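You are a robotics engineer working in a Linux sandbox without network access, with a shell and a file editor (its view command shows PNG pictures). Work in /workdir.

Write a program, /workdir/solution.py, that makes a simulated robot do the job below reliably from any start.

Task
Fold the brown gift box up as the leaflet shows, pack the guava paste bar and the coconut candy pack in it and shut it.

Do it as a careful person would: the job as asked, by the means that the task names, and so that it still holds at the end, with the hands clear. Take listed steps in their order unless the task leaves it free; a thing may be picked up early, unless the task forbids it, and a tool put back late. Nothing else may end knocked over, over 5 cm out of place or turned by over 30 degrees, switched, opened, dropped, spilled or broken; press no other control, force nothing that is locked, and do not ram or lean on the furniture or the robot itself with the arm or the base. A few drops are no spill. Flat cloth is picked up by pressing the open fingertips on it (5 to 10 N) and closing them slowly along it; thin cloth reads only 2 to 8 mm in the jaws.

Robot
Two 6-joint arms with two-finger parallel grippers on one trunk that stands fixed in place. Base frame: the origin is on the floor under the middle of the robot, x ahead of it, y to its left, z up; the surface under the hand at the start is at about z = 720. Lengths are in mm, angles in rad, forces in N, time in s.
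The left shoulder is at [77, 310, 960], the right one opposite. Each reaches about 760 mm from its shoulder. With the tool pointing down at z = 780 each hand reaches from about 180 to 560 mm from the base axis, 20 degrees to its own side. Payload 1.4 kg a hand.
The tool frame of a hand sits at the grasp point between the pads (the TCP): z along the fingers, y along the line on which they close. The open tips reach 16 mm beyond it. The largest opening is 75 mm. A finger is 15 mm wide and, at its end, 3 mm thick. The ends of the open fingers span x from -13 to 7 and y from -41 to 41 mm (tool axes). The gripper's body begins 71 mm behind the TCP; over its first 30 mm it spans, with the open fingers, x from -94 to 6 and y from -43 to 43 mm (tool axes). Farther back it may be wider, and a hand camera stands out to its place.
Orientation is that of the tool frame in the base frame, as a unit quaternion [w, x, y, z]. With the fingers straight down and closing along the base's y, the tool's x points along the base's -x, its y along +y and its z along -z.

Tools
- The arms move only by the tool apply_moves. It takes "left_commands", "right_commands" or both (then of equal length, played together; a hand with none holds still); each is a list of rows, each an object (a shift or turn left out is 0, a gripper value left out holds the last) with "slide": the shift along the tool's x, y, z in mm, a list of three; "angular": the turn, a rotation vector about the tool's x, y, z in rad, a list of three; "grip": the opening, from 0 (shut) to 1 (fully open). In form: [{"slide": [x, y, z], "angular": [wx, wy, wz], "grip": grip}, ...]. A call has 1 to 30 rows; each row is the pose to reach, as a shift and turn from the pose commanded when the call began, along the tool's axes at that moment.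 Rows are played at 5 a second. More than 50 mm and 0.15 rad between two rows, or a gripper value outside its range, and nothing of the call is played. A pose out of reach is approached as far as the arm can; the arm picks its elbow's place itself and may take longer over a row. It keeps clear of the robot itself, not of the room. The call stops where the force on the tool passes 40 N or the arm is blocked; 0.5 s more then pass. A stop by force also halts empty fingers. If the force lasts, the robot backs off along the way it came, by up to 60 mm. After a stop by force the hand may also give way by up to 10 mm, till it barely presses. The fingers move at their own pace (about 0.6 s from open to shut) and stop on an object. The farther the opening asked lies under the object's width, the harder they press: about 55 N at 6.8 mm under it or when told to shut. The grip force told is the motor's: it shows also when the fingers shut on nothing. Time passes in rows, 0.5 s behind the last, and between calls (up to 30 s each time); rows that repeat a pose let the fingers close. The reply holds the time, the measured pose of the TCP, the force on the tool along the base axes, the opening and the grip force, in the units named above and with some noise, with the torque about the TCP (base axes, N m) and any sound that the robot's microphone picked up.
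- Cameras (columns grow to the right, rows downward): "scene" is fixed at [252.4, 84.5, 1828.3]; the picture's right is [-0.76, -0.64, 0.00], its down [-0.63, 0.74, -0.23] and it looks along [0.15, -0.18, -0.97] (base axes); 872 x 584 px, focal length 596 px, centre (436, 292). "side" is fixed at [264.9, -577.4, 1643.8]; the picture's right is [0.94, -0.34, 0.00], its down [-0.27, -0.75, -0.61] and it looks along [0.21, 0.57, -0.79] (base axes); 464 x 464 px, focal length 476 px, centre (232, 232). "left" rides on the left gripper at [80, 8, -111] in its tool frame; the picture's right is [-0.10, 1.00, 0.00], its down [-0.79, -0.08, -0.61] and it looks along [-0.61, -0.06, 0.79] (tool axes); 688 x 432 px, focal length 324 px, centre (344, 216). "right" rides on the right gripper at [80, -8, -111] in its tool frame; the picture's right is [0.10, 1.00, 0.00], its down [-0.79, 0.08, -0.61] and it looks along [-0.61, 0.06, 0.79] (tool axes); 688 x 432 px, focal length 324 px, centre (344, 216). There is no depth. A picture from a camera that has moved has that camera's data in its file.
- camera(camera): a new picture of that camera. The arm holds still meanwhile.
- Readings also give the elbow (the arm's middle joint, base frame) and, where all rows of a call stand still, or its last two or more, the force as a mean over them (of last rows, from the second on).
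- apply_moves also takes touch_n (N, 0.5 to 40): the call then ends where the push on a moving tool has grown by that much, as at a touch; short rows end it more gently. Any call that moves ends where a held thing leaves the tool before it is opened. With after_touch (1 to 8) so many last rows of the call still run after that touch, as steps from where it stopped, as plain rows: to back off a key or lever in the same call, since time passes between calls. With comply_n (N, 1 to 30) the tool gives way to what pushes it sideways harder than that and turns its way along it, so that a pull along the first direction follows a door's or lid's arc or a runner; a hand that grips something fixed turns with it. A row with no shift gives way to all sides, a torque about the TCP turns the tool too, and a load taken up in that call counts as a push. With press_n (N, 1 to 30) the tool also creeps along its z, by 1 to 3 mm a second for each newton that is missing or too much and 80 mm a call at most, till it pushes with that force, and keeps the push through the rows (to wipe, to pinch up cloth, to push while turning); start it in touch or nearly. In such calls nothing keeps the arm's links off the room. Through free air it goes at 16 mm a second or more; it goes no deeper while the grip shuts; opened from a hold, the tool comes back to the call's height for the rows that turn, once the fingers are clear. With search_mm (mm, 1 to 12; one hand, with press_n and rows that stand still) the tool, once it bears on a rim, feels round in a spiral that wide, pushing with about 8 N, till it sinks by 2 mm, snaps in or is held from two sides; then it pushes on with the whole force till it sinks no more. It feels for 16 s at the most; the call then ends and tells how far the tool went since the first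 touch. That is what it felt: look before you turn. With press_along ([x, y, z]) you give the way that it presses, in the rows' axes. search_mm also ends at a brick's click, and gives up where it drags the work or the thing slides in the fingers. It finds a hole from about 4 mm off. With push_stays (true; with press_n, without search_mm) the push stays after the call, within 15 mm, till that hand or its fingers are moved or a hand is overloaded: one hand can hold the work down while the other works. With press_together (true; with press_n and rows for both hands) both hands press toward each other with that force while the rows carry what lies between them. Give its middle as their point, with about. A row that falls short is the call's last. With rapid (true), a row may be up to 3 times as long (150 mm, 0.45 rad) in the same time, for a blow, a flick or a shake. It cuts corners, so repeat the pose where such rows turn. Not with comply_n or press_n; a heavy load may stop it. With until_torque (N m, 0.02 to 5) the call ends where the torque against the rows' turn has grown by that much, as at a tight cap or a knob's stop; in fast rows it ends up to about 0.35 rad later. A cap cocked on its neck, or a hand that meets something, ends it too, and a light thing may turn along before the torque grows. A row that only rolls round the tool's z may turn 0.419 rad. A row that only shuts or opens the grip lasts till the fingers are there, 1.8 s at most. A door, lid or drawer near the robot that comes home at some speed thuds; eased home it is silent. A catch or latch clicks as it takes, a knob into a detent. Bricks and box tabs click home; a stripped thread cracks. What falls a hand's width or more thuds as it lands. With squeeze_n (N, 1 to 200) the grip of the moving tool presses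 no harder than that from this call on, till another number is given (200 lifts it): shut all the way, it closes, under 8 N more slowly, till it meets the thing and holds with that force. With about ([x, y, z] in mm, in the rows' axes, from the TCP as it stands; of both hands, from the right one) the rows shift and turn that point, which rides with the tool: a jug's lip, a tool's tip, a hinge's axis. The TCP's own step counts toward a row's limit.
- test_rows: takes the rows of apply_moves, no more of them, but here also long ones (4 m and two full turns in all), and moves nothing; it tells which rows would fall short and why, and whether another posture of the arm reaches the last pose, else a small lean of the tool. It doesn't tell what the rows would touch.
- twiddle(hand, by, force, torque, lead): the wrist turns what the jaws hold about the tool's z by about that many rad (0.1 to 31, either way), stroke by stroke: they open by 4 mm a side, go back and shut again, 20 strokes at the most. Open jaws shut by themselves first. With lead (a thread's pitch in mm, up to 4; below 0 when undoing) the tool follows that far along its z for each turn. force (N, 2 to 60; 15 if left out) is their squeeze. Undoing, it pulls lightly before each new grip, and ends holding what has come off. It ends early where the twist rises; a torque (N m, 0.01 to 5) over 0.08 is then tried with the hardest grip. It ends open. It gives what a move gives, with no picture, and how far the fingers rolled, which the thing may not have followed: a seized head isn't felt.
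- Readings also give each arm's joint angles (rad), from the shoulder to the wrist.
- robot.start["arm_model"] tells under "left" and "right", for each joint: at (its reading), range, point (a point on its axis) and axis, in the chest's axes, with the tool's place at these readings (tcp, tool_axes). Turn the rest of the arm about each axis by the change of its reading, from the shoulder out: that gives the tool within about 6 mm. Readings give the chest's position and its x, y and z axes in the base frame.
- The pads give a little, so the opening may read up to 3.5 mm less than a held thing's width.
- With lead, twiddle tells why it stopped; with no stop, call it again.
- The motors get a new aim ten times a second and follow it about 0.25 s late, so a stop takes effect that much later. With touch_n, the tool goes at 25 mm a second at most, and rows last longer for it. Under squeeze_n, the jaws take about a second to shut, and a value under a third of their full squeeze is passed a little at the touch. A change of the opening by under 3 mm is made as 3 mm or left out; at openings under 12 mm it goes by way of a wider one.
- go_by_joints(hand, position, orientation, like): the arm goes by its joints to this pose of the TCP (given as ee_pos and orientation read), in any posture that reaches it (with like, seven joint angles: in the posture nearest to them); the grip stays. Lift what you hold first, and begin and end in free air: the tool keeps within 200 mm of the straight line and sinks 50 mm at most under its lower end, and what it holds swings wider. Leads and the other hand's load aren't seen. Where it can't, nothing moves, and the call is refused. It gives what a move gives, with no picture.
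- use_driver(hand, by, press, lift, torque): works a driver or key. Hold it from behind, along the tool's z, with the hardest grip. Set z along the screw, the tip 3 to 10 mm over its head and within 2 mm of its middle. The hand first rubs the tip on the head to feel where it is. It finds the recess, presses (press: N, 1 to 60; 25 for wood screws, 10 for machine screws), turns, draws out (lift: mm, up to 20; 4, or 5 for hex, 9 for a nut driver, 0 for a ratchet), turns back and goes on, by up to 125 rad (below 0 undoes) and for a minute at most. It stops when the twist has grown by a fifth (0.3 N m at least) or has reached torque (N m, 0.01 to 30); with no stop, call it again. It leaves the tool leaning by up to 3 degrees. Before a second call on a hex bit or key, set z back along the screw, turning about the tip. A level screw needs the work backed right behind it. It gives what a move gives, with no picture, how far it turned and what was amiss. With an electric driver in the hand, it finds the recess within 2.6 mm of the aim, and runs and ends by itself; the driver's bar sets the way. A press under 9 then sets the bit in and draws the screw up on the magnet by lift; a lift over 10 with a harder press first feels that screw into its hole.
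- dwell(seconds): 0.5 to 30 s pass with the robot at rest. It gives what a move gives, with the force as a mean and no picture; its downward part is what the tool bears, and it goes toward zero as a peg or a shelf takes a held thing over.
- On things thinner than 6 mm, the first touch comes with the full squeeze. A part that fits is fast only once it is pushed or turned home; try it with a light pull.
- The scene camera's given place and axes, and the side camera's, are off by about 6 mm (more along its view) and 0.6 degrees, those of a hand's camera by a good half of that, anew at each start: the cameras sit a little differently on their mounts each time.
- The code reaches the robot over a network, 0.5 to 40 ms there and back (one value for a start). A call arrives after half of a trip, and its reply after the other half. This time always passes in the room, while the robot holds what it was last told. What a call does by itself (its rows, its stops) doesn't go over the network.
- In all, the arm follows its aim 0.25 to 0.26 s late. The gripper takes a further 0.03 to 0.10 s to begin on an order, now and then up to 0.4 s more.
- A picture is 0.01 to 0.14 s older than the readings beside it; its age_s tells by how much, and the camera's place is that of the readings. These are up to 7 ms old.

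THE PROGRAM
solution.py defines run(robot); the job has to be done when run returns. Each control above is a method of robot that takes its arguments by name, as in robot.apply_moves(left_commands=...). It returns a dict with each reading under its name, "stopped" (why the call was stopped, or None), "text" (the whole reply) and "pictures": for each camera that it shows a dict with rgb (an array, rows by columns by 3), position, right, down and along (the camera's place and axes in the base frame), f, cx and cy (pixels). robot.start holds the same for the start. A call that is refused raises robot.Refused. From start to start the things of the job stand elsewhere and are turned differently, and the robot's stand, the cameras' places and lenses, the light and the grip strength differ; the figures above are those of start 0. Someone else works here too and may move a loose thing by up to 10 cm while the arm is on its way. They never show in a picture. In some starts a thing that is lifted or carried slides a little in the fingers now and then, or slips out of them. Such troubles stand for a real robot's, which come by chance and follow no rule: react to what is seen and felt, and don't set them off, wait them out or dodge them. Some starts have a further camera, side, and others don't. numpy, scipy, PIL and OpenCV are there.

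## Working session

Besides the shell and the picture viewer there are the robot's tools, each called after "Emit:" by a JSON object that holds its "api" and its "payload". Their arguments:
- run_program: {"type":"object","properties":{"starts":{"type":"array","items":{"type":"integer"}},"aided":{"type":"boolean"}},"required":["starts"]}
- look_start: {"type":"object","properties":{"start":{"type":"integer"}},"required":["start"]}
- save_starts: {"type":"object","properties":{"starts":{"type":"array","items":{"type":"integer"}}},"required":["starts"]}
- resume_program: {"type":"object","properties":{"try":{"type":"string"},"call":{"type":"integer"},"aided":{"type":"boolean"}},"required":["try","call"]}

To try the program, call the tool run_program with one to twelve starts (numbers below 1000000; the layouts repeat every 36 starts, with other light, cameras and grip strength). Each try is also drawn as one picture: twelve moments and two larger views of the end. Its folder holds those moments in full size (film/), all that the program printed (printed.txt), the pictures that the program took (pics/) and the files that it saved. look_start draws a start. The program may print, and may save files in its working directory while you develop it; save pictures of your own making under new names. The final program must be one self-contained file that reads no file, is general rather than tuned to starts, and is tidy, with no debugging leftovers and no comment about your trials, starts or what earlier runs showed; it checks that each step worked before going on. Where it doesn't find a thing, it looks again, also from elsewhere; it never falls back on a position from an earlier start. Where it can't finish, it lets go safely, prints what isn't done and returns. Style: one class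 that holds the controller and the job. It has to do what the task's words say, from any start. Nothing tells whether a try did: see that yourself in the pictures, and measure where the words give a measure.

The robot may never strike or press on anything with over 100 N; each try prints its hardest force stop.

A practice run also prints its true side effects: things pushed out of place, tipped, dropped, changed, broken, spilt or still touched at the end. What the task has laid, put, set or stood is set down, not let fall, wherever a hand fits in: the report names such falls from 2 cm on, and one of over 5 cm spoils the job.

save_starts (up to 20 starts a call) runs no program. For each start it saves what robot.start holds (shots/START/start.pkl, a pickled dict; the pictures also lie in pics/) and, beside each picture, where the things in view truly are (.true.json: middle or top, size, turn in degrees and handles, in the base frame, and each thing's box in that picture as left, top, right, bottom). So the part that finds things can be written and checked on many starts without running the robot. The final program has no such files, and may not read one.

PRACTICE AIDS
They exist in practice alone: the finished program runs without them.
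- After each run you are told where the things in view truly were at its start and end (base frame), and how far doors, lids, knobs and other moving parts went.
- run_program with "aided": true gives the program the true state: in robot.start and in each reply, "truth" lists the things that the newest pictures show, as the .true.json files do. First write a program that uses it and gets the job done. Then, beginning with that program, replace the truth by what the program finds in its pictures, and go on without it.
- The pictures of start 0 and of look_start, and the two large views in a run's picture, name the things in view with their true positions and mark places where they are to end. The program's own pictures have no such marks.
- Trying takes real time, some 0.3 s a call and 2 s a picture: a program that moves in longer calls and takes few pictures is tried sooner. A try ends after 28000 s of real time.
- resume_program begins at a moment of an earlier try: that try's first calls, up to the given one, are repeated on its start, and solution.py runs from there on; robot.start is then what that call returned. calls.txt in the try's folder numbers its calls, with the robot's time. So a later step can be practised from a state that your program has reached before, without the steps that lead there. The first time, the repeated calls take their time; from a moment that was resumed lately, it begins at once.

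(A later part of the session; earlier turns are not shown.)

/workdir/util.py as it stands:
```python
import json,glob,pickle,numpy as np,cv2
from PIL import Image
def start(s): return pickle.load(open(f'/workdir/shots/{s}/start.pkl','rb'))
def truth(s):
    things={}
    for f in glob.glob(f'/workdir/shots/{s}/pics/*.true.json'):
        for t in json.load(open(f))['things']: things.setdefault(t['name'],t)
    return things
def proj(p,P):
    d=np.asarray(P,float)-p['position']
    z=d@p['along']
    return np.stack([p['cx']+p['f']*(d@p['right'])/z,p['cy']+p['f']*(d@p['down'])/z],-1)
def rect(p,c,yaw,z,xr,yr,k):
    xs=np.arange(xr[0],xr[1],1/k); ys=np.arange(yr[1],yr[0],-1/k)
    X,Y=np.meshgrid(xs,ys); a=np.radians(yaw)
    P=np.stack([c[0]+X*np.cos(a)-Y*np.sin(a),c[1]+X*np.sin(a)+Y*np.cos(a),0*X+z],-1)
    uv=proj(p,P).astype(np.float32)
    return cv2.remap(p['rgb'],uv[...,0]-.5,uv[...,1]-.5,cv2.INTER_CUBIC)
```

View /workdir/runs/003_start9/film.png

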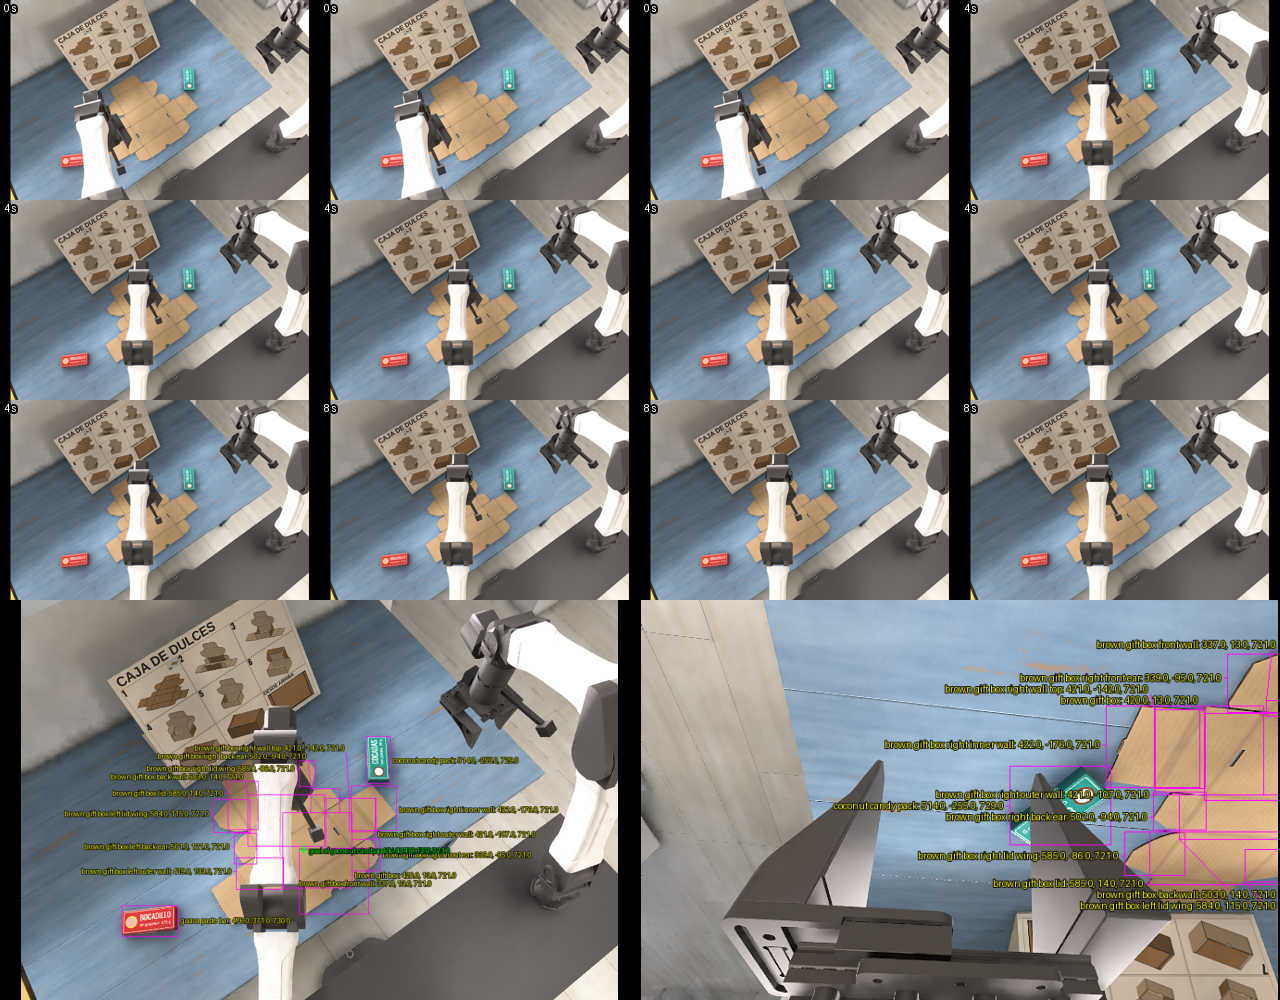

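```bash
cd /workdir; sed -n 4,26p runs/003_start9/printed.txt | cut -c1-200; cat > kin.py <<'E'
import numpy as np
from scipy.spatial.transform import Rotation as Rot
def rot(axis,a):
    x,y,z=axis; K=np.array([[0,-z,y],[z,0,-x],[-y,x,0]])
    return np.eye(3)+np.sin(a)*K+(1-np.cos(a))*K@K
def Rq(q): return Rot.from_quat([q[1],q[2],q[3],q[0]]).as_matrix()
J=[0,1,3,4,5,6]
class Kin:
    def __init__(s,m,chest=(0,0,960)):
        s.at=np.array(m['at'])[J]; s.pt=np.array(m['point'])[J]+chest
        s.ax=np.array(m['axis'])[J]; s.ax/=np.linalg.norm(s.ax,axis=1)[:,None]
        s.rng=np.array(m['range'])[J]; s.tcp=np.array(m['tcp'])+chest
        s.R=Rot.from_matrix(np.array(m['tool_axes']).T).as_matrix()
    def chain(s,q):
        R=np.eye(3); t=np.zeros(3); P=[];A=[]
        for i in range(6):
            P.append(R@s.pt[i]+t); A.append(R@s.ax[i])
            r=rot(s.ax[i],q[i]-s.at[i]); t=t+R@(s.pt[i]-r@s.pt[i]); R=R@r
        return R@s.R,R@s.tcp+t,np.array(P),np.array(A)
    def ik(s,R,p,q):
        q=np.array(q,float)
        for it in range(40):
            Rc,pc,P,A=s.chain(q)
            e=np.r_[p-pc,200*Rot.from_matrix(R@Rc.T).as_rotvec()]
            if np.abs(e).max()<.05: return q,True
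            Jm=np.vstack([np.cross(A,pc-P).T,200*A.T])
            d=np.linalg.solve(Jm.T@Jm+25*np.eye(6),Jm.T@e)
            q+=d*min(1,.4/np.abs(d).max())
        return q,False
E
python3 -c "
from util import *; from kin import *
np.set_printoptions(precision=2,suppress=True,linewidth=150)
for s in (0,9,3):
  for h in ('left','right'):
    k=Kin(start(s)['arm_model'][h]); R,p,P,A=k.chain(np.array([0,0,np.pi/2,0,np.pi/2,0]))
    print(s,h,p,R.ravel()); 
    if s==0: print(np.c_[P,A]); print(k.rng.T)
k=Kin(start(9)['arm_model']['left']); print(k.chain([0.607, 1.248, 0.471, 1.236, 1.567, 0.609])[:2])
for s in range(36): d=start(s); print(s,d['left_ee_pos'],d['left_orientation'],d['right_ee_pos'],d['right_orientation']) if s%4==0 else 0
"
```

```text
1.7617254257202148 time: 2.6
left_ee_pos: [475.6, -22.3, 871.1]
left_orientation: [0.082, 0.001, 0.995, -0.061]
left_ft_force: [-7.8, 5.2, -2.5]
left_moment: [-0.64, -0.85, -0.03]
left_width: 75.1
left_grasp_force: 0.0
left_joint angles: [0.609, 1.199, 0.0, 0.38, 1.356, 1.564, 0.609]
left_elbow: [277.9, 147.8, 1056.0]
left hand out of reach, approached as far as the arm can: row 10 (row 10: joint 4 at its end (1 is at the shoulder); short by 14.0 mm and 0.0 rad)
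right_ee_pos: [369.9, -398.1, 914.8]
right_orientation: [0.001, 0.0, 1.0, -0.004]
right_ft_force: [-0.5, 0.5, 0.1]
right_moment: [0.03, 0.0, 0.01]
right_width: 75.1
right_grasp_force: 0.0
right_joint angles: [-0.267, 0.384, 0.0, 1.623, 1.129, 1.578, -0.267]
right_elbow: [175.0, -331.1, 1204.9]
left joints allow a turn about the tool's z of: [0.0, -1.396]
right joints allow a turn about the tool's z of: [2.443, -1.745]
chest position: [0.0, -0.1, 960.1]
chest axes: [[1.0, 0.0, 0.0], [0.0, 1.0, 0.0], [0.0, 0.0, 1.0]] ['stopped', 'text', 'time', 'left_ee_pos', 'left_orientation', 'left_ft_force', 'left_moment', 'left_width', 'left_grasp_force', 'left_j
0.9703681468963623 time: 4.1
0 left [ 565.3   300.01 1240.  ] [-0. -0.  1. -0.  1.  0. -1. -0. -0.]
[[  60.    300.    919.1     0.      0.     -1.  ]
 [  80.03  299.94  960.      0.      1.      0.  ]
 [  80.    299.94 1223.97    0.      1.      0.  ]
 [ 324.97  299.99 1284.      0.      1.      0.  ]
 [ 398.99  299.97 1323.49    0.     -0.      1.  ]
 [ 434.27  299.95 1284.06   -1.     -0.      0.  ]]
[[-2.58 -1.54  0.03 -1.54  0.03 -2.06]
 [ 3.02  2.06  3.05  1.54  3.11  2.06]]
0 right [ 565.35 -300.   1239.99] [ 0. -0.  1.  0.  1.  0. -1.  0.  0.]
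[[  60.   -300.    919.1     0.      0.      1.  ]
 [  79.96 -299.99  960.      0.      1.      0.  ]
 [  80.03 -299.96 1223.98    0.      1.      0.  ]
 [ 325.04 -299.98 1284.02    0.      1.     -0.  ]
 [ 399.09 -300.04 1323.54    0.     -0.     -1.  ]
 [ 434.35 -300.06 1283.99    1.      0.      0.  ]]
[[-2.58 -1.54  0.03 -1.54  0.03 -2.06]
 [ 3.02  2.06  3.05  1.54  3.11  2.06]]
9 left [ 565.25  300.   1240.07] [ 0. -0.  1. -0.  1.  0. -1. -0.  0.]
9 right [ 565.31 -299.93 1240.03] [ 0. -0.  1. -0.  1.  0. -1. -0.  0.]
3 left [ 565.29  300.   1239.98] [ 0. -0.  1. -0.  1.  0. -1. -0.  0.]
3 right [ 565.36 -299.98 1239.91] [-0.  0.  1. -0.  1. -0. -1. -0. -0.]
(array([[-0.99,  0.01,  0.15],
       [-0.01,  0.99, -0.11],
       [-0.15, -0.11, -0.98]]), array([481.21, -23.89, 824.28]))
0 [271.9, 452.6, 1009.3] [0.0, -0.002, 1.0, 0.005] [251.9, -474.3, 1000.1] [0.0, 0.0, 1.0, -0.005]
4 [246.7, 485.5, 972.6] [-0.001, 0.0, 1.0, 0.007] [321.2, -91.3, 932.4] [0.002, -0.002, 1.0, -0.001]
8 [340.4, 296.2, 972.6] [-0.003, 0.002, 1.0, 0.001] [328.4, -56.5, 930.8] [-0.001, -0.001, 1.0, -0.002]
12 [267.4, 52.5, 968.0] [-0.001, 0.001, 1.0, -0.003] [290.7, -269.3, 932.2] [0.006, 0.002, 1.0, 0.003]
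16 [273.0, 12.0, 933.3] [0.003, 0.001, 1.0, 0.0] [327.7, -220.1, 997.4] [0.0, 0.001, 1.0, 0.003]
20 [259.6, 89.6, 1005.6] [0.004, 0.0, 1.0, 0.004] [355.3, -170.7, 957.3] [-0.002, 0.0, 1.0, 0.003]
24 [261.0, 75.6, 983.5] [-0.004, 0.001, 1.0, 0.005] [286.9, -170.2, 1014.0] [-0.001, 0.0, 1.0, 0.003]
28 [395.9, 213.3, 932.0] [-0.001, 0.0, 1.0, -0.003] [324.3, -74.4, 932.3] [-0.002, -0.001, 1.0, 0.001]
32 [309.5, 126.0, 999.9] [-0.001, -0.001, 1.0, -0.001] [257.9, -87.5, 1007.2] [-0.001, 0.0, 1.0, 0.003]
```

```bash
cd /workdir; python3 -c "
from util import *
W=Image.new('RGB',(6*300,6*210))
for s in range(36):
    p=start(s)['pictures']['scene']
    im=rect(p,(0,0),-90,720,(-600,600),(100,940),.25).copy()
    for x in range(200,1000,100): cv2.line(im,(0,(940-x)//4),(300 if x in(300,700) else 10,(940-x)//4),(255,255,0))
    cv2.line(im,(150,0),(150,210),(255,255,0)); cv2.putText(im,str(s),(5,15),0,.5,(255,0,0),2)
    W.paste(Image.fromarray(im),(s%6*300,s//6*210))
W.save('v/a.png')"
```

```text
(no output)
```

View /workdir/v/a.png

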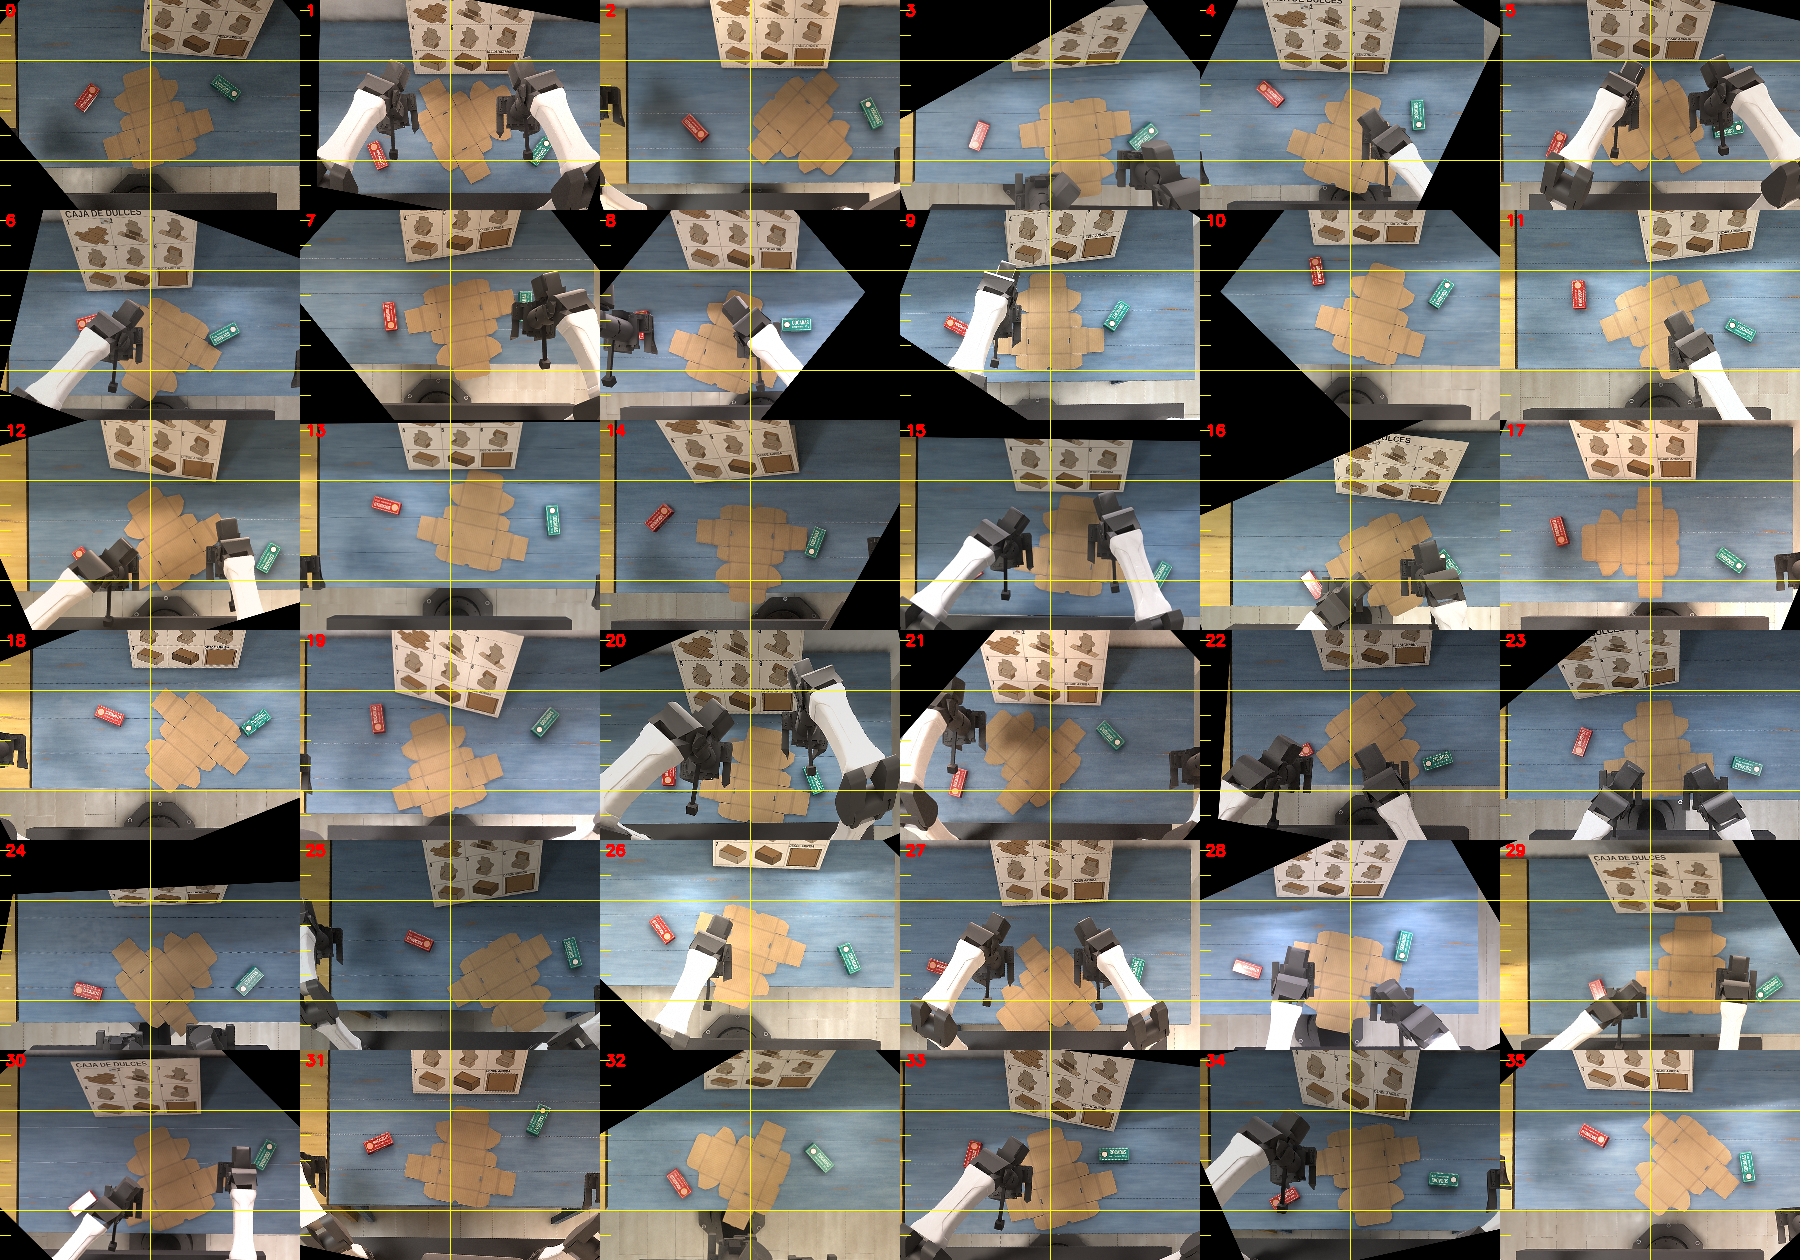

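```bash
cd /workdir; cat > lib.py <<'E'
import numpy as np, pickle, time
from scipy.spatial.transform import Rotation as Rot
from kin import *
np.set_printoptions(precision=1,suppress=True,linewidth=170)
def unit(v): v=np.asarray(v,float); return v/np.linalg.norm(v)
def T(R,p):
    M=np.eye(4); M[:3,:3]=R; M[:3,3]=p; return M
def rv(R): return Rot.from_matrix(R).as_rotvec()
def ex(w): return Rot.from_rotvec(w).as_matrix()
def ori(z,y):
    z=unit(z); y=np.asarray(y,float); y=unit(y-z*(y@z)); return np.c_[np.cross(y,z),y,z]
def lean(az,tilt,roll=0):
    """fingers lean by tilt (deg) from straight down toward azimuth az; roll 0: closing line level, camera on the low/back side"""
    a,t=np.radians([az,tilt]); z=[np.sin(t)*np.cos(a),np.sin(t)*np.sin(a),-np.cos(t)]
    return ori(z,[-np.sin(a),np.cos(a),0])@rot((0,0,1),np.radians(roll))
def tipT(R,p): return T(R,np.asarray(p,float)-R@[0,0,16])
def tip(M): return M[:3,3]+16*M[:3,2]
def lerp(A,B,t): return T(ex(t*rv(B[:3,:3]@A[:3,:3].T))@A[:3,:3],A[:3,3]+t*(B[:3,3]-A[:3,3]))
LIM=np.array([[-2.5,-1.45,.42,-1.5,.1,-2.0],[2.9,2.0,2.95,1.5,3.04,2.0]])
class Bot:
    def __init__(s,robot,cmd=None):
        s.r=robot; s.kin={h:Kin(robot.start['arm_model'][h]) if 'arm_model' in robot.start else None for h in('left','right')}
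        s.pose={}; s.q={}; s.log=open('log.txt','w'); s.truth={}; s.data=[]; s.n=0
        s.take(robot.start); s.cmd={h:s.pose[h].copy() for h in s.pose}
    def say(s,*a): print(*a,file=s.log,flush=True)
    def take(s,r):
        if 'left_ee_pos' in r:
            s.last=r
            for h in('left','right'):
                s.pose[h]=T(Rq(r[h+'_orientation']),r[h+'_ee_pos']); s.q[h]=np.array(r[h+'_joint angles'])[J]
        for t in r.get('truth',[]): s.truth[t['name'].replace('brown gift box','box').replace('box ','')]=t
        return r
    def ik(s,h,M,q=None):
        q,ok=s.kin[h].ik(M[:3,:3],M[:3,3],s.q[h] if q is None else q)
        return q,ok and (q>LIM[0]).all() and (q<LIM[1]).all()
    def play(s,paths,grip={},**kw):
        n=max(len(p) for p in paths.values())
        for i in range(0,n,30):
            a={}
            for h,p in paths.items():
                p=(list(p)+[p[-1]]*(n-len(p)))[i:i+30]; C=s.cmd[h]; rows=[]
                for M in p:
                    D=np.linalg.inv(C)@M; row={'slide':D[:3,3].tolist(),'angular':rv(D[:3,:3]).tolist()}
                    if h in grip: row['grip']=grip[h]
                    rows.append(row)
                a[h+'_commands']=rows; s.cmd[h]=p[-1]
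            r=s.take(s.r.apply_moves(**a,**kw)); s.n+=1
            extra=[l for l in r['text'].split('\n') if not l.startswith(('left_','right_','time','chest','left joints','right joints'))]
            if extra: s.say('   !!',extra)
            if r['stopped']:
                for h in paths: s.cmd[h]=s.pose[h].copy()
                break
        return r
    def line(s,A,B,v=20,w=.1):
        n=int(np.ceil(max(np.linalg.norm(B[:3,3]-A[:3,3])/v,np.linalg.norm(rv(B[:3,:3]@A[:3,:3].T))/w,1e-6)))
        return [lerp(A,B,(i+1)/n) for i in range(n)]
    def via(s,h,Ms,v=20):
        A=s.cmd[h]; out=[]; q=s.q[h]
        for B in Ms:
            out+=s.line(A,B,v); A=B
        for M in out:
            q,ok=s.ik(h,M,q)
            if not ok: s.say('   IK?',h,M[:3,3],q.round(2).tolist()); break
        return out
    def move(s,h,*Ms,v=20,grip=None,hold=0,**kw):
        p=s.via(h,Ms,v); p+=[p[-1]]*hold
        return s.play({h:p},{} if grip is None else {h:grip},**kw)
    def shift(s,h,d,**kw):
        M=s.cmd[h].copy(); M[:3,3]+=d; return s.move(h,M,**kw)
    def state(s,h,tag=''):
        C,M=s.cmd[h],s.pose[h]
        s.say(f'{tag} #{s.n} {h} tip',tip(M),'err',tip(M)-tip(C),'rot',np.degrees(rv(M[:3,:3]@C[:3,:3].T)),'F',s.last[h+'_ft_force'],'w',s.last[h+'_width'])
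    def shot(s,c,tag=''):
        r=s.take(s.r.camera(camera=c)); s.n+=1
        s.data.append(dict(n=s.n,tag=tag,cam=c,pic=r['pictures'][c],pose=dict(s.pose),q=dict(s.q),cmd=dict(s.cmd),last={k:v for k,v in s.last.items() if k not in('pictures','truth')},truth=dict(s.truth)))
        return r
    def angles(s,tag=''):
        b=s.truth['box']
        s.say(f'{tag} #{s.n} box',b['centre'],b['yaw'],b['tilt'],{n:t['now'] for n,t in s.truth.items() if abs(t.get('now',0))>.5})
    def save(s): pickle.dump(s.data,open('data.pkl','wb'))
E
cat > solution.py <<'E'
import sys; sys.path.insert(0,'/workdir')
from lib import *
def run(robot):
    b=Bot(robot); c=np.array(b.truth['box']['centre'])
    rng=np.random.default_rng(1)
    park={'left':tipT(lean(0,0),(280,380,900)),'right':tipT(lean(0,0),(280,-400,900))}
    b.play({h:b.via(h,[park[h]],40) for h in park})
    b.shot('scene')
    for h,sg in(('left',1),('right',-1)):
        n=0
        while n<16:
            R=lean(-sg*rng.uniform(-10,100),rng.uniform(0,50),rng.uniform(-50,50) if n%2 else rng.uniform(-100,100))
            p=c+[rng.uniform(-80,100),sg*rng.uniform(-40,150),rng.uniform(60,150)]
            M=tipT(R,p); q,ok=b.ik(h,M)
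            path=b.line(b.cmd[h],M,30); q=b.q[h]
            for m in path:
                q,o=b.ik(h,m,q); ok=ok and o
            if not ok: continue
            n+=1
            b.play({h:path+[M]*2}); b.state(h); b.shot(h)
        b.move(h,park[h],v=40)
    for R in (lean(0,0),lean(0,0,-45),lean(0,0,-90),lean(0,0,45)):
      for g in (1,0):
        b.play({'left':b.via('left',[tipT(R,(330,60,800))],40),'right':b.via('right',[tipT(lean(90,45),(330,-130,830))],40)},{'left':g,'right':1})
        b.play({'left':[b.cmd['left']]*3}); b.state('left'); b.shot('right','grip')
    b.save()
E
```

```text
(no output)
```

Emit:
{"api": "run_program", "payload": {"starts": [15], "aided": true}}

```text
start 15: the program ran to its end; ended at 139 s after 92 calls; force stops 0; side effects: none; picture: runs/004_start15/film.png
truly, at the start (base frame, mm): brown gift box middle [361.0, -76.0, 721.0], turned -96.0 degrees; guava paste bar middle [310.0, 324.0, 730.0], turned -55.0 degrees; brown gift box inside top [365.0, -77.0, 723.0], turned -96.0 degrees; coconut candy pack middle [317.0, -425.0, 729.0], turned -29.0 degrees; brown gift box left wall top middle [378.0, 78.0, 721.0], turned to -0.0 degrees (shut 90.0, open 0.0); brown gift box left front ear middle [292.0, 40.0, 721.0], turned to -0.0 degrees (shut 90.0, open 0.0); brown gift box left inner wall middle [382.0, 111.0, 721.0], turned to -0.0 degrees (shut 90.0, open 0.0); brown gift box left outer wall middle [374.0, 43.0, 721.0], turned to -0.0 degrees (shut 90.0, open 0.0); brown gift box right outer wall middle [347.0, -195.0, 721.0], turned to -0.0 degrees (shut 90.0, open 0.0); brown gift box right wall top middle [343.0, -230.0, 721.0], turned to -0.0 degrees (shut 90.0, open 0.0); brown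 gift box right inner wall middle [340.0, -264.0, 721.0], turned to -0.0 degrees (shut 90.0, open 0.0); brown gift box left back ear middle [454.0, 22.0, 721.0], turned to 0.0 degrees (shut 90.0, open 0.0); brown gift box right front ear middle [268.0, -174.0, 721.0], turned to -0.0 degrees (shut 90.0, open 0.0); brown gift box right back ear middle [430.0, -192.0, 721.0], turned to 0.0 degrees (shut 90.0, open 0.0); brown gift box front wall middle [279.0, -67.0, 721.0], turned to 0.0 degrees (shut 90.0, open 0.0); brown gift box back wall middle [443.0, -85.0, 721.0], turned to -0.0 degrees (shut 90.0, open 0.0)
truly, at the end (base frame, mm): brown gift box middle [361.0, -76.0, 721.0], turned -96.0 degrees; guava paste bar middle [310.0, 324.0, 730.0], turned -55.0 degrees; brown gift box inside top [365.0, -77.0, 723.0], turned -96.0 degrees; coconut candy pack middle [317.0, -425.0, 729.0], turned -29.0 degrees; brown gift box left front ear middle [292.0, 40.0, 721.0], turned to -0.0 degrees (shut 90.0, open 0.0); brown gift box left wall top middle [378.0, 78.0, 721.0], turned to -0.0 degrees (shut 90.0, open 0.0); brown gift box left outer wall middle [374.0, 43.0, 721.0], turned to -0.0 degrees (shut 90.0, open 0.0); brown gift box left inner wall middle [382.0, 111.0, 721.0], turned to -0.0 degrees (shut 90.0, open 0.0); brown gift box right outer wall middle [347.0, -195.0, 721.0], turned to -0.0 degrees (shut 90.0, open 0.0); brown gift box right front ear middle [268.0, -174.0, 721.0], turned to -0.0 degrees (shut 90.0, open 0.0); brown gift box right wall top middle [343.0, -230.0, 721.0], turned to -0.0 degrees (shut 90.0, open 0.0); brown gift box front wall middle [279.0, -67.0, 721.0], turned to 0.0 degrees (shut 90.0, open 0.0); brown gift box right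 back ear middle [430.0, -192.0, 721.0], turned to 0.0 degrees (shut 90.0, open 0.0); brown gift box left back ear middle [454.0, 22.0, 721.0], turned to 0.0 degrees (shut 90.0, open 0.0); brown gift box right inner wall middle [340.0, -264.0, 721.0], turned to -0.0 degrees (shut 90.0, open 0.0); brown gift box back wall middle [443.0, -85.0, 721.0], turned to -0.0 degrees (shut 90.0, open 0.0)
truly, parts that move: brown gift box left wall top turns from 90 (shut) to 0 (open) degrees: -0 at the start, -0 to -0 on the way, -0 at the end; brown gift box left front ear turns from 90 (shut) to 0 (open) degrees: -0 at the start, -0 to -0 on the way, -0 at the end; brown gift box left inner wall turns from 90 (shut) to 0 (open) degrees: -0 at the start, -0 to -0 on the way, -0 at the end; brown gift box left outer wall turns from 90 (shut) to 0 (open) degrees: -0 at the start, -0 to -0 on the way, -0 at the end; brown gift box right outer wall turns from 90 (shut) to 0 (open) degrees: -0 at the start, -0 to -0 on the way, -0 at the end; brown gift box right wall top turns from 90 (shut) to 0 (open) degrees: -0 at the start, -0 to -0 on the way, -0 at the end; brown gift box right inner wall turns from 90 (shut) to 0 (open) degrees: -0 at the start, -0 to -0 on the way, -0 at the end; brown gift box left back ear turns from 90 (shut) to 0 (open) degrees: 0 at the start, 0 to 0 on the way, 0 at the end
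```

```bash
cd /workdir; cut -c1-170 runs/004_start15/log.txt | head -24; cat >> util.py <<'E'
def sheet(ims,cols,name,w=None):
    ims=[Image.fromarray(np.ascontiguousarray(i)) for i in ims]
    if w: ims=[i.resize((w,int(i.height*w/i.width)),Image.LANCZOS) for i in ims]
    W=max(i.width for i in ims);H=max(i.height for i in ims)
    S=Image.new('RGB',(cols*W,-(-len(ims)//cols)*H))
    for k,i in enumerate(ims): S.paste(i,(k%cols*W,k//cols*H))
    S.save('/workdir/v/'+name+'.png')
def data(n): return pickle.load(open(glob.glob(f'/workdir/runs/{n:03d}_*/data.pkl')[0],'rb'))
E
python3 -c "
from util import *
D=data(4)
sheet([d['pic']['rgb'] for d in D if d['tag']=='grip'][:6],2,'a')
sheet([d['pic']['rgb'] for d in D[1:13]],3,'b',460)
"
```

```text
 #3 left tip [450.6 -55.2 819.9] err [-1.2  1.5  0.9] rot [ 0.2  0.1 -0.2] F [-1.1, 0.6, 0.5] w 75.0
 #5 left tip [287.4  26.8 828.2] err [ 1.4 -0.3 -1.2] rot [-0.1  0.2  0.3] F [1.4, -0.5, 0.4] w 75.0
 #7 left tip [363.  -90.5 818.3] err [0.4 0.1 1. ] rot [-0.2 -0.  -0.2] F [-0.8, 1.9, -0.1] w 75.0
 #9 left tip [332.4 -23.  870. ] err [0.9 0.8 0.8] rot [-0.2 -0.1  0.4] F [-1.6, 1.9, 0.3] w 75.0
 #11 left tip [331.2 -85.8 869.7] err [ 0.3 -0.3  1.4] rot [-0.  -0.2 -0.1] F [-0.2, -1.1, 0.9] w 75.0
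 #13 left tip [419.9  -0.3 866.1] err [-0.9 -0.8  2.5] rot [-0.2 -0.1 -0.6] F [-2.4, 2.6, -0.5] w 75.0
 #15 left tip [292.2   7.1 855.7] err [-0.   1.3 -2. ] rot [ 0.1  0.3 -0.2] F [0.4, -1.5, 0.3] w 75.0
 #17 left tip [372.  -20.  850.3] err [-0.7 -1.1  1.6] rot [-0.2 -0.3  0.1] F [-1.8, 0.2, -1.3] w 75.0
 #19 left tip [423.  -77.6 854.5] err [0.3 2.  1.3] rot [0.1 0.2 0.1] F [-1.4, 2.6, -0.2] w 75.0
 #21 left tip [437.3  50.7 825.6] err [1.3 0.1 2.2] rot [-0.1 -0.4  0. ] F [-1.2, 2.0, -0.5] w 75.0
 #23 left tip [411.6  44.1 807.8] err [1.  1.4 1.4] rot [ 0.2 -0.1 -0.1] F [-3.4, 2.4, 0.6] w 75.0
 #25 left tip [453.8 -86.9 826.8] err [-0.7  0.5  2.4] rot [-0.1  0.2  0. ] F [-1.9, 1.0, 0.2] w 75.0
 #27 left tip [286.7  12.1 862.3] err [ 1.3  0.2 -1.4] rot [0.3 0.  0.4] F [1.4, -0.3, 0.1] w 75.0
 #29 left tip [326.7  30.  801.4] err [ 1.5 -0.   1.4] rot [ 0.2 -0.2 -0.1] F [-0.6, -0.5, -0.9] w 75.0
 #31 left tip [310.5 -44.6 810.7] err [-0.1  0.1  1.2] rot [-0.2 -0.   0.3] F [-0.7, 1.0, 0.5] w 75.0
 #33 left tip [280.2 -66.3 816.2] err [-1.9 -0.1 -2.7] rot [ 0.4  0.4 -0.3] F [0.5, -0.3, 0.2] w 75.0
 #36 right tip [ 409.9 -160.6  820.5] err [-1.7 -0.4  0.7] rot [0.2 0.1 0.1] F [-1.7, -1.4, 0.4] w 75.0
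 #38 right tip [ 342.9 -139.6  799.4] err [ 0.3 -0.3  0.7] rot [-0.2 -0.2 -0.3] F [-0.6, -0.2, -0.1] w 75.0
 #40 right tip [293.5 -85.4 848.5] err [-0.7 -0.4 -1.2] rot [-0.1  0.3 -0.3] F [-0.1, -0.1, -0.9] w 75.0
 #42 right tip [ 355.7 -161.9  822.6] err [-1.   0.4  0.6] rot [ 0.  -0.1  0.1] F [-1.5, -0.6, -0.3] w 75.0
 #44 right tip [ 345.9 -121.   812.9] err [-0.8  0.2 -1.2] rot [-0.2  0.2  0.4] F [1.5, -0.4, -0.6] w 75.0
 #46 right tip [336.3 -95.9 833.9] err [-1.2 -0.4  1. ] rot [ 0.1 -0.1  0.1] F [-1.0, -1.5, 0.5] w 75.0
 #48 right tip [ 417.2 -149.5  865.1] err [-0.4 -0.   1.5] rot [-0.1 -0.4 -0.2] F [-2.4, 0.5, 0.8] w 75.0
 #50 right tip [368.6 -76.4 791.6] err [-0.3  0.1 -1.4] rot [-0.1  0.2 -0.1] F [1.0, 0.2, 0.0] w 75.0
```

View /workdir/v/a.png

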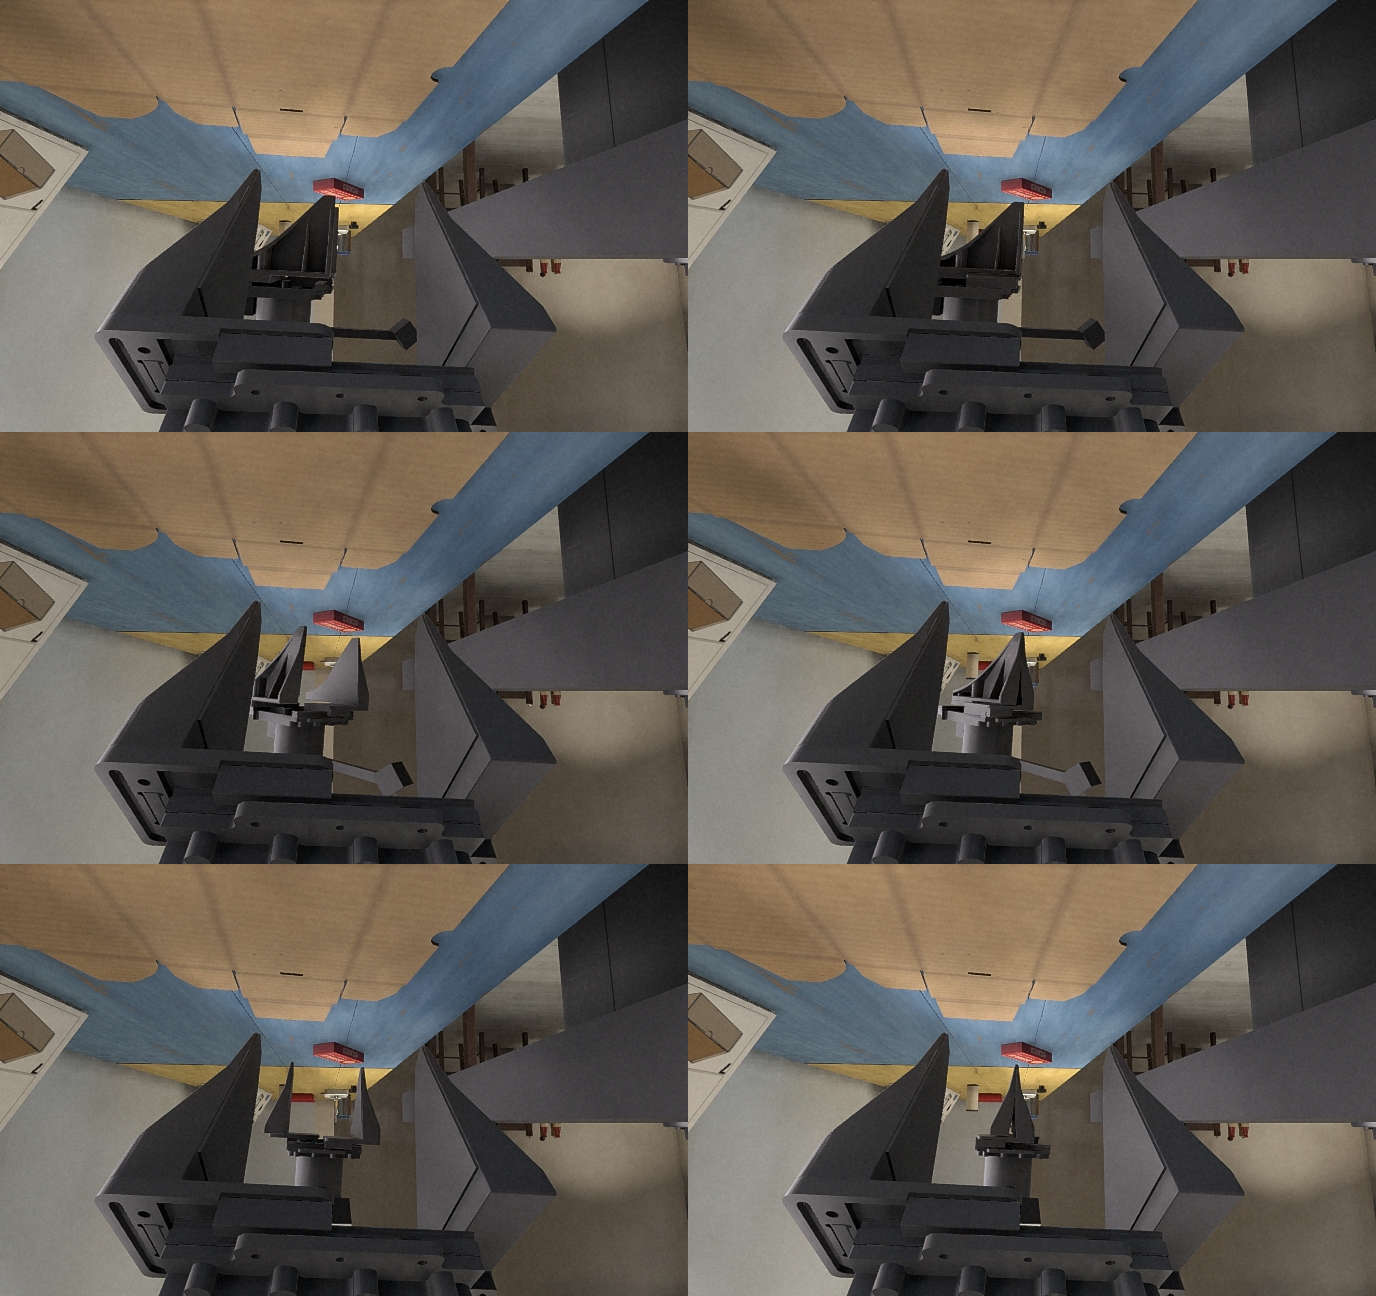

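View /workdir/v/b.png

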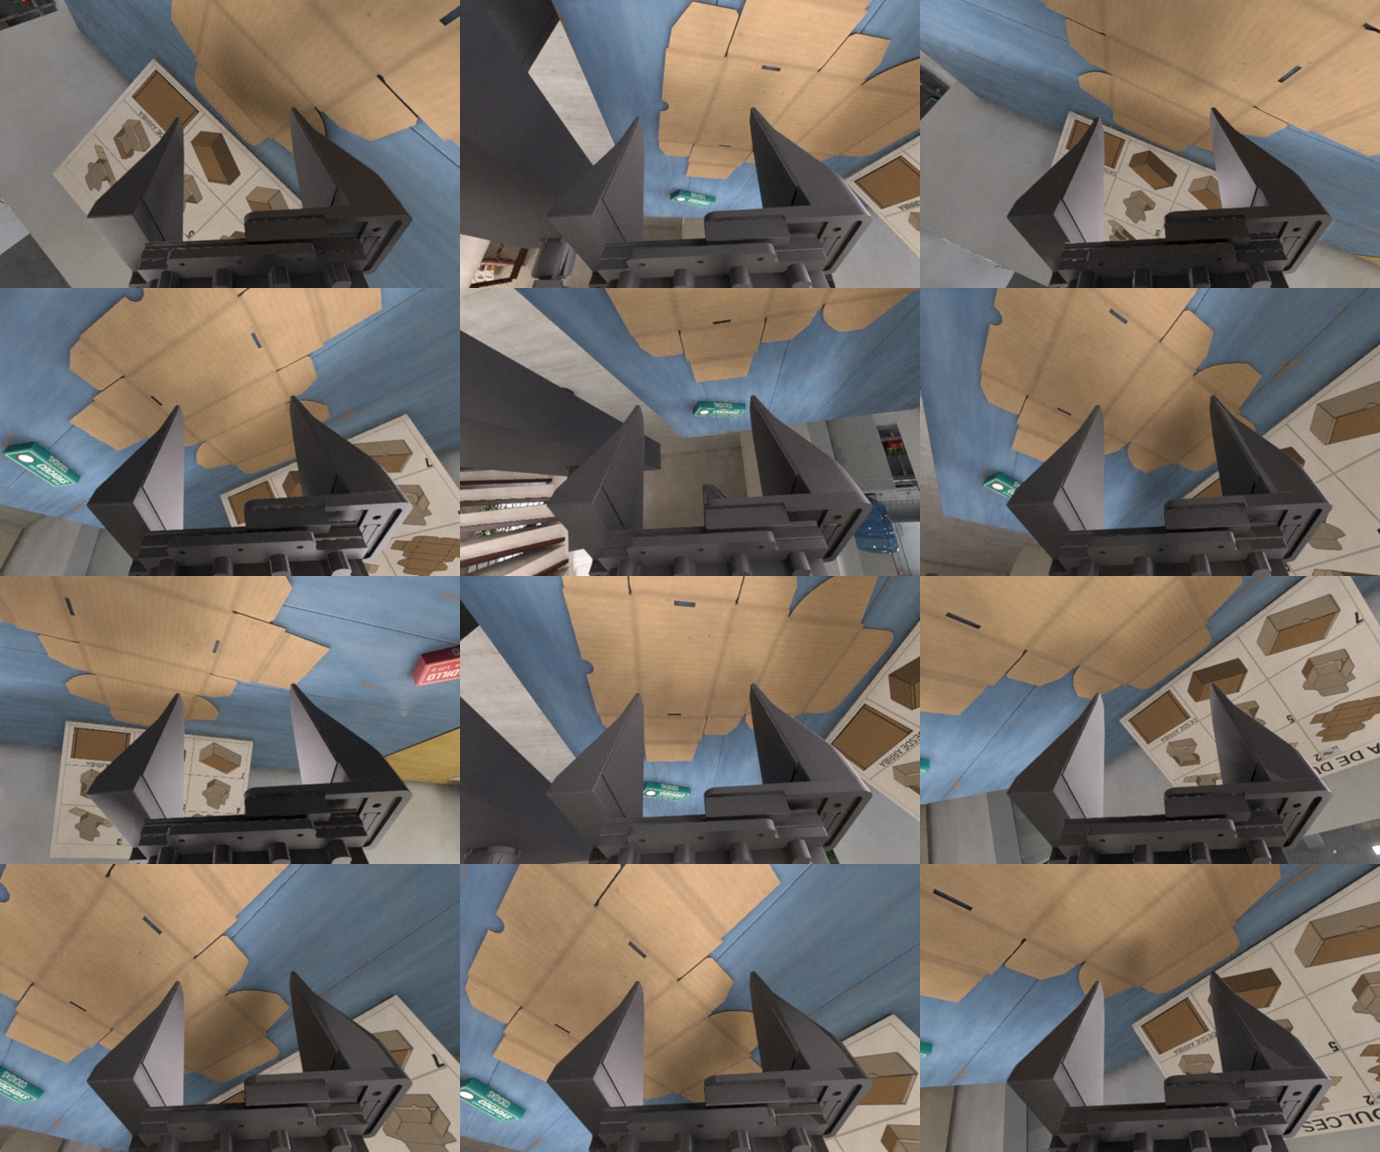

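```bash
cd /workdir; python3 -c "
from util import *
D=[d for d in data(4) if d['tag']=='grip']
ims=[]
for d,ax,off in((D[1],0,0),(D[5],1,5),(D[4],1,5)):
    M=d['pose']['left']; k=3
    a=np.arange(-110,110,1/k); z=np.arange(-170,40,1/k); A,Z=np.meshgrid(a,z)
    P=M[:3,3]+A[...,None]*M[:3,ax]+Z[...,None]*M[:3,2]+off*M[:3,1-ax]
    uv=proj(d['pic'],P).astype(np.float32)
    im=cv2.remap(d['pic']['rgb'],uv[...,0]-.5,uv[...,1]-.5,cv2.INTER_CUBIC)
    im=(255*(im/255.)**.6).astype(np.uint8)
    for v in range(-100,110,20): cv2.line(im,((v+110)*k,0),((v+110)*k,630),(255,255,0),1) if v%40==0 else 0; cv2.putText(im,str(v),((v+110)*k,12),0,.4,(255,0,0))
    for v in range(-160,40,20): cv2.line(im,(0,(v+170)*k),(660,(v+170)*k),(255,255,0),1) if v%40==0 else 0; cv2.putText(im,str(v),(0,(v+170)*k),0,.4,(255,0,0))
    ims.append(im)
sheet(ims,3,'a')
"
```

```text
(no output)
```

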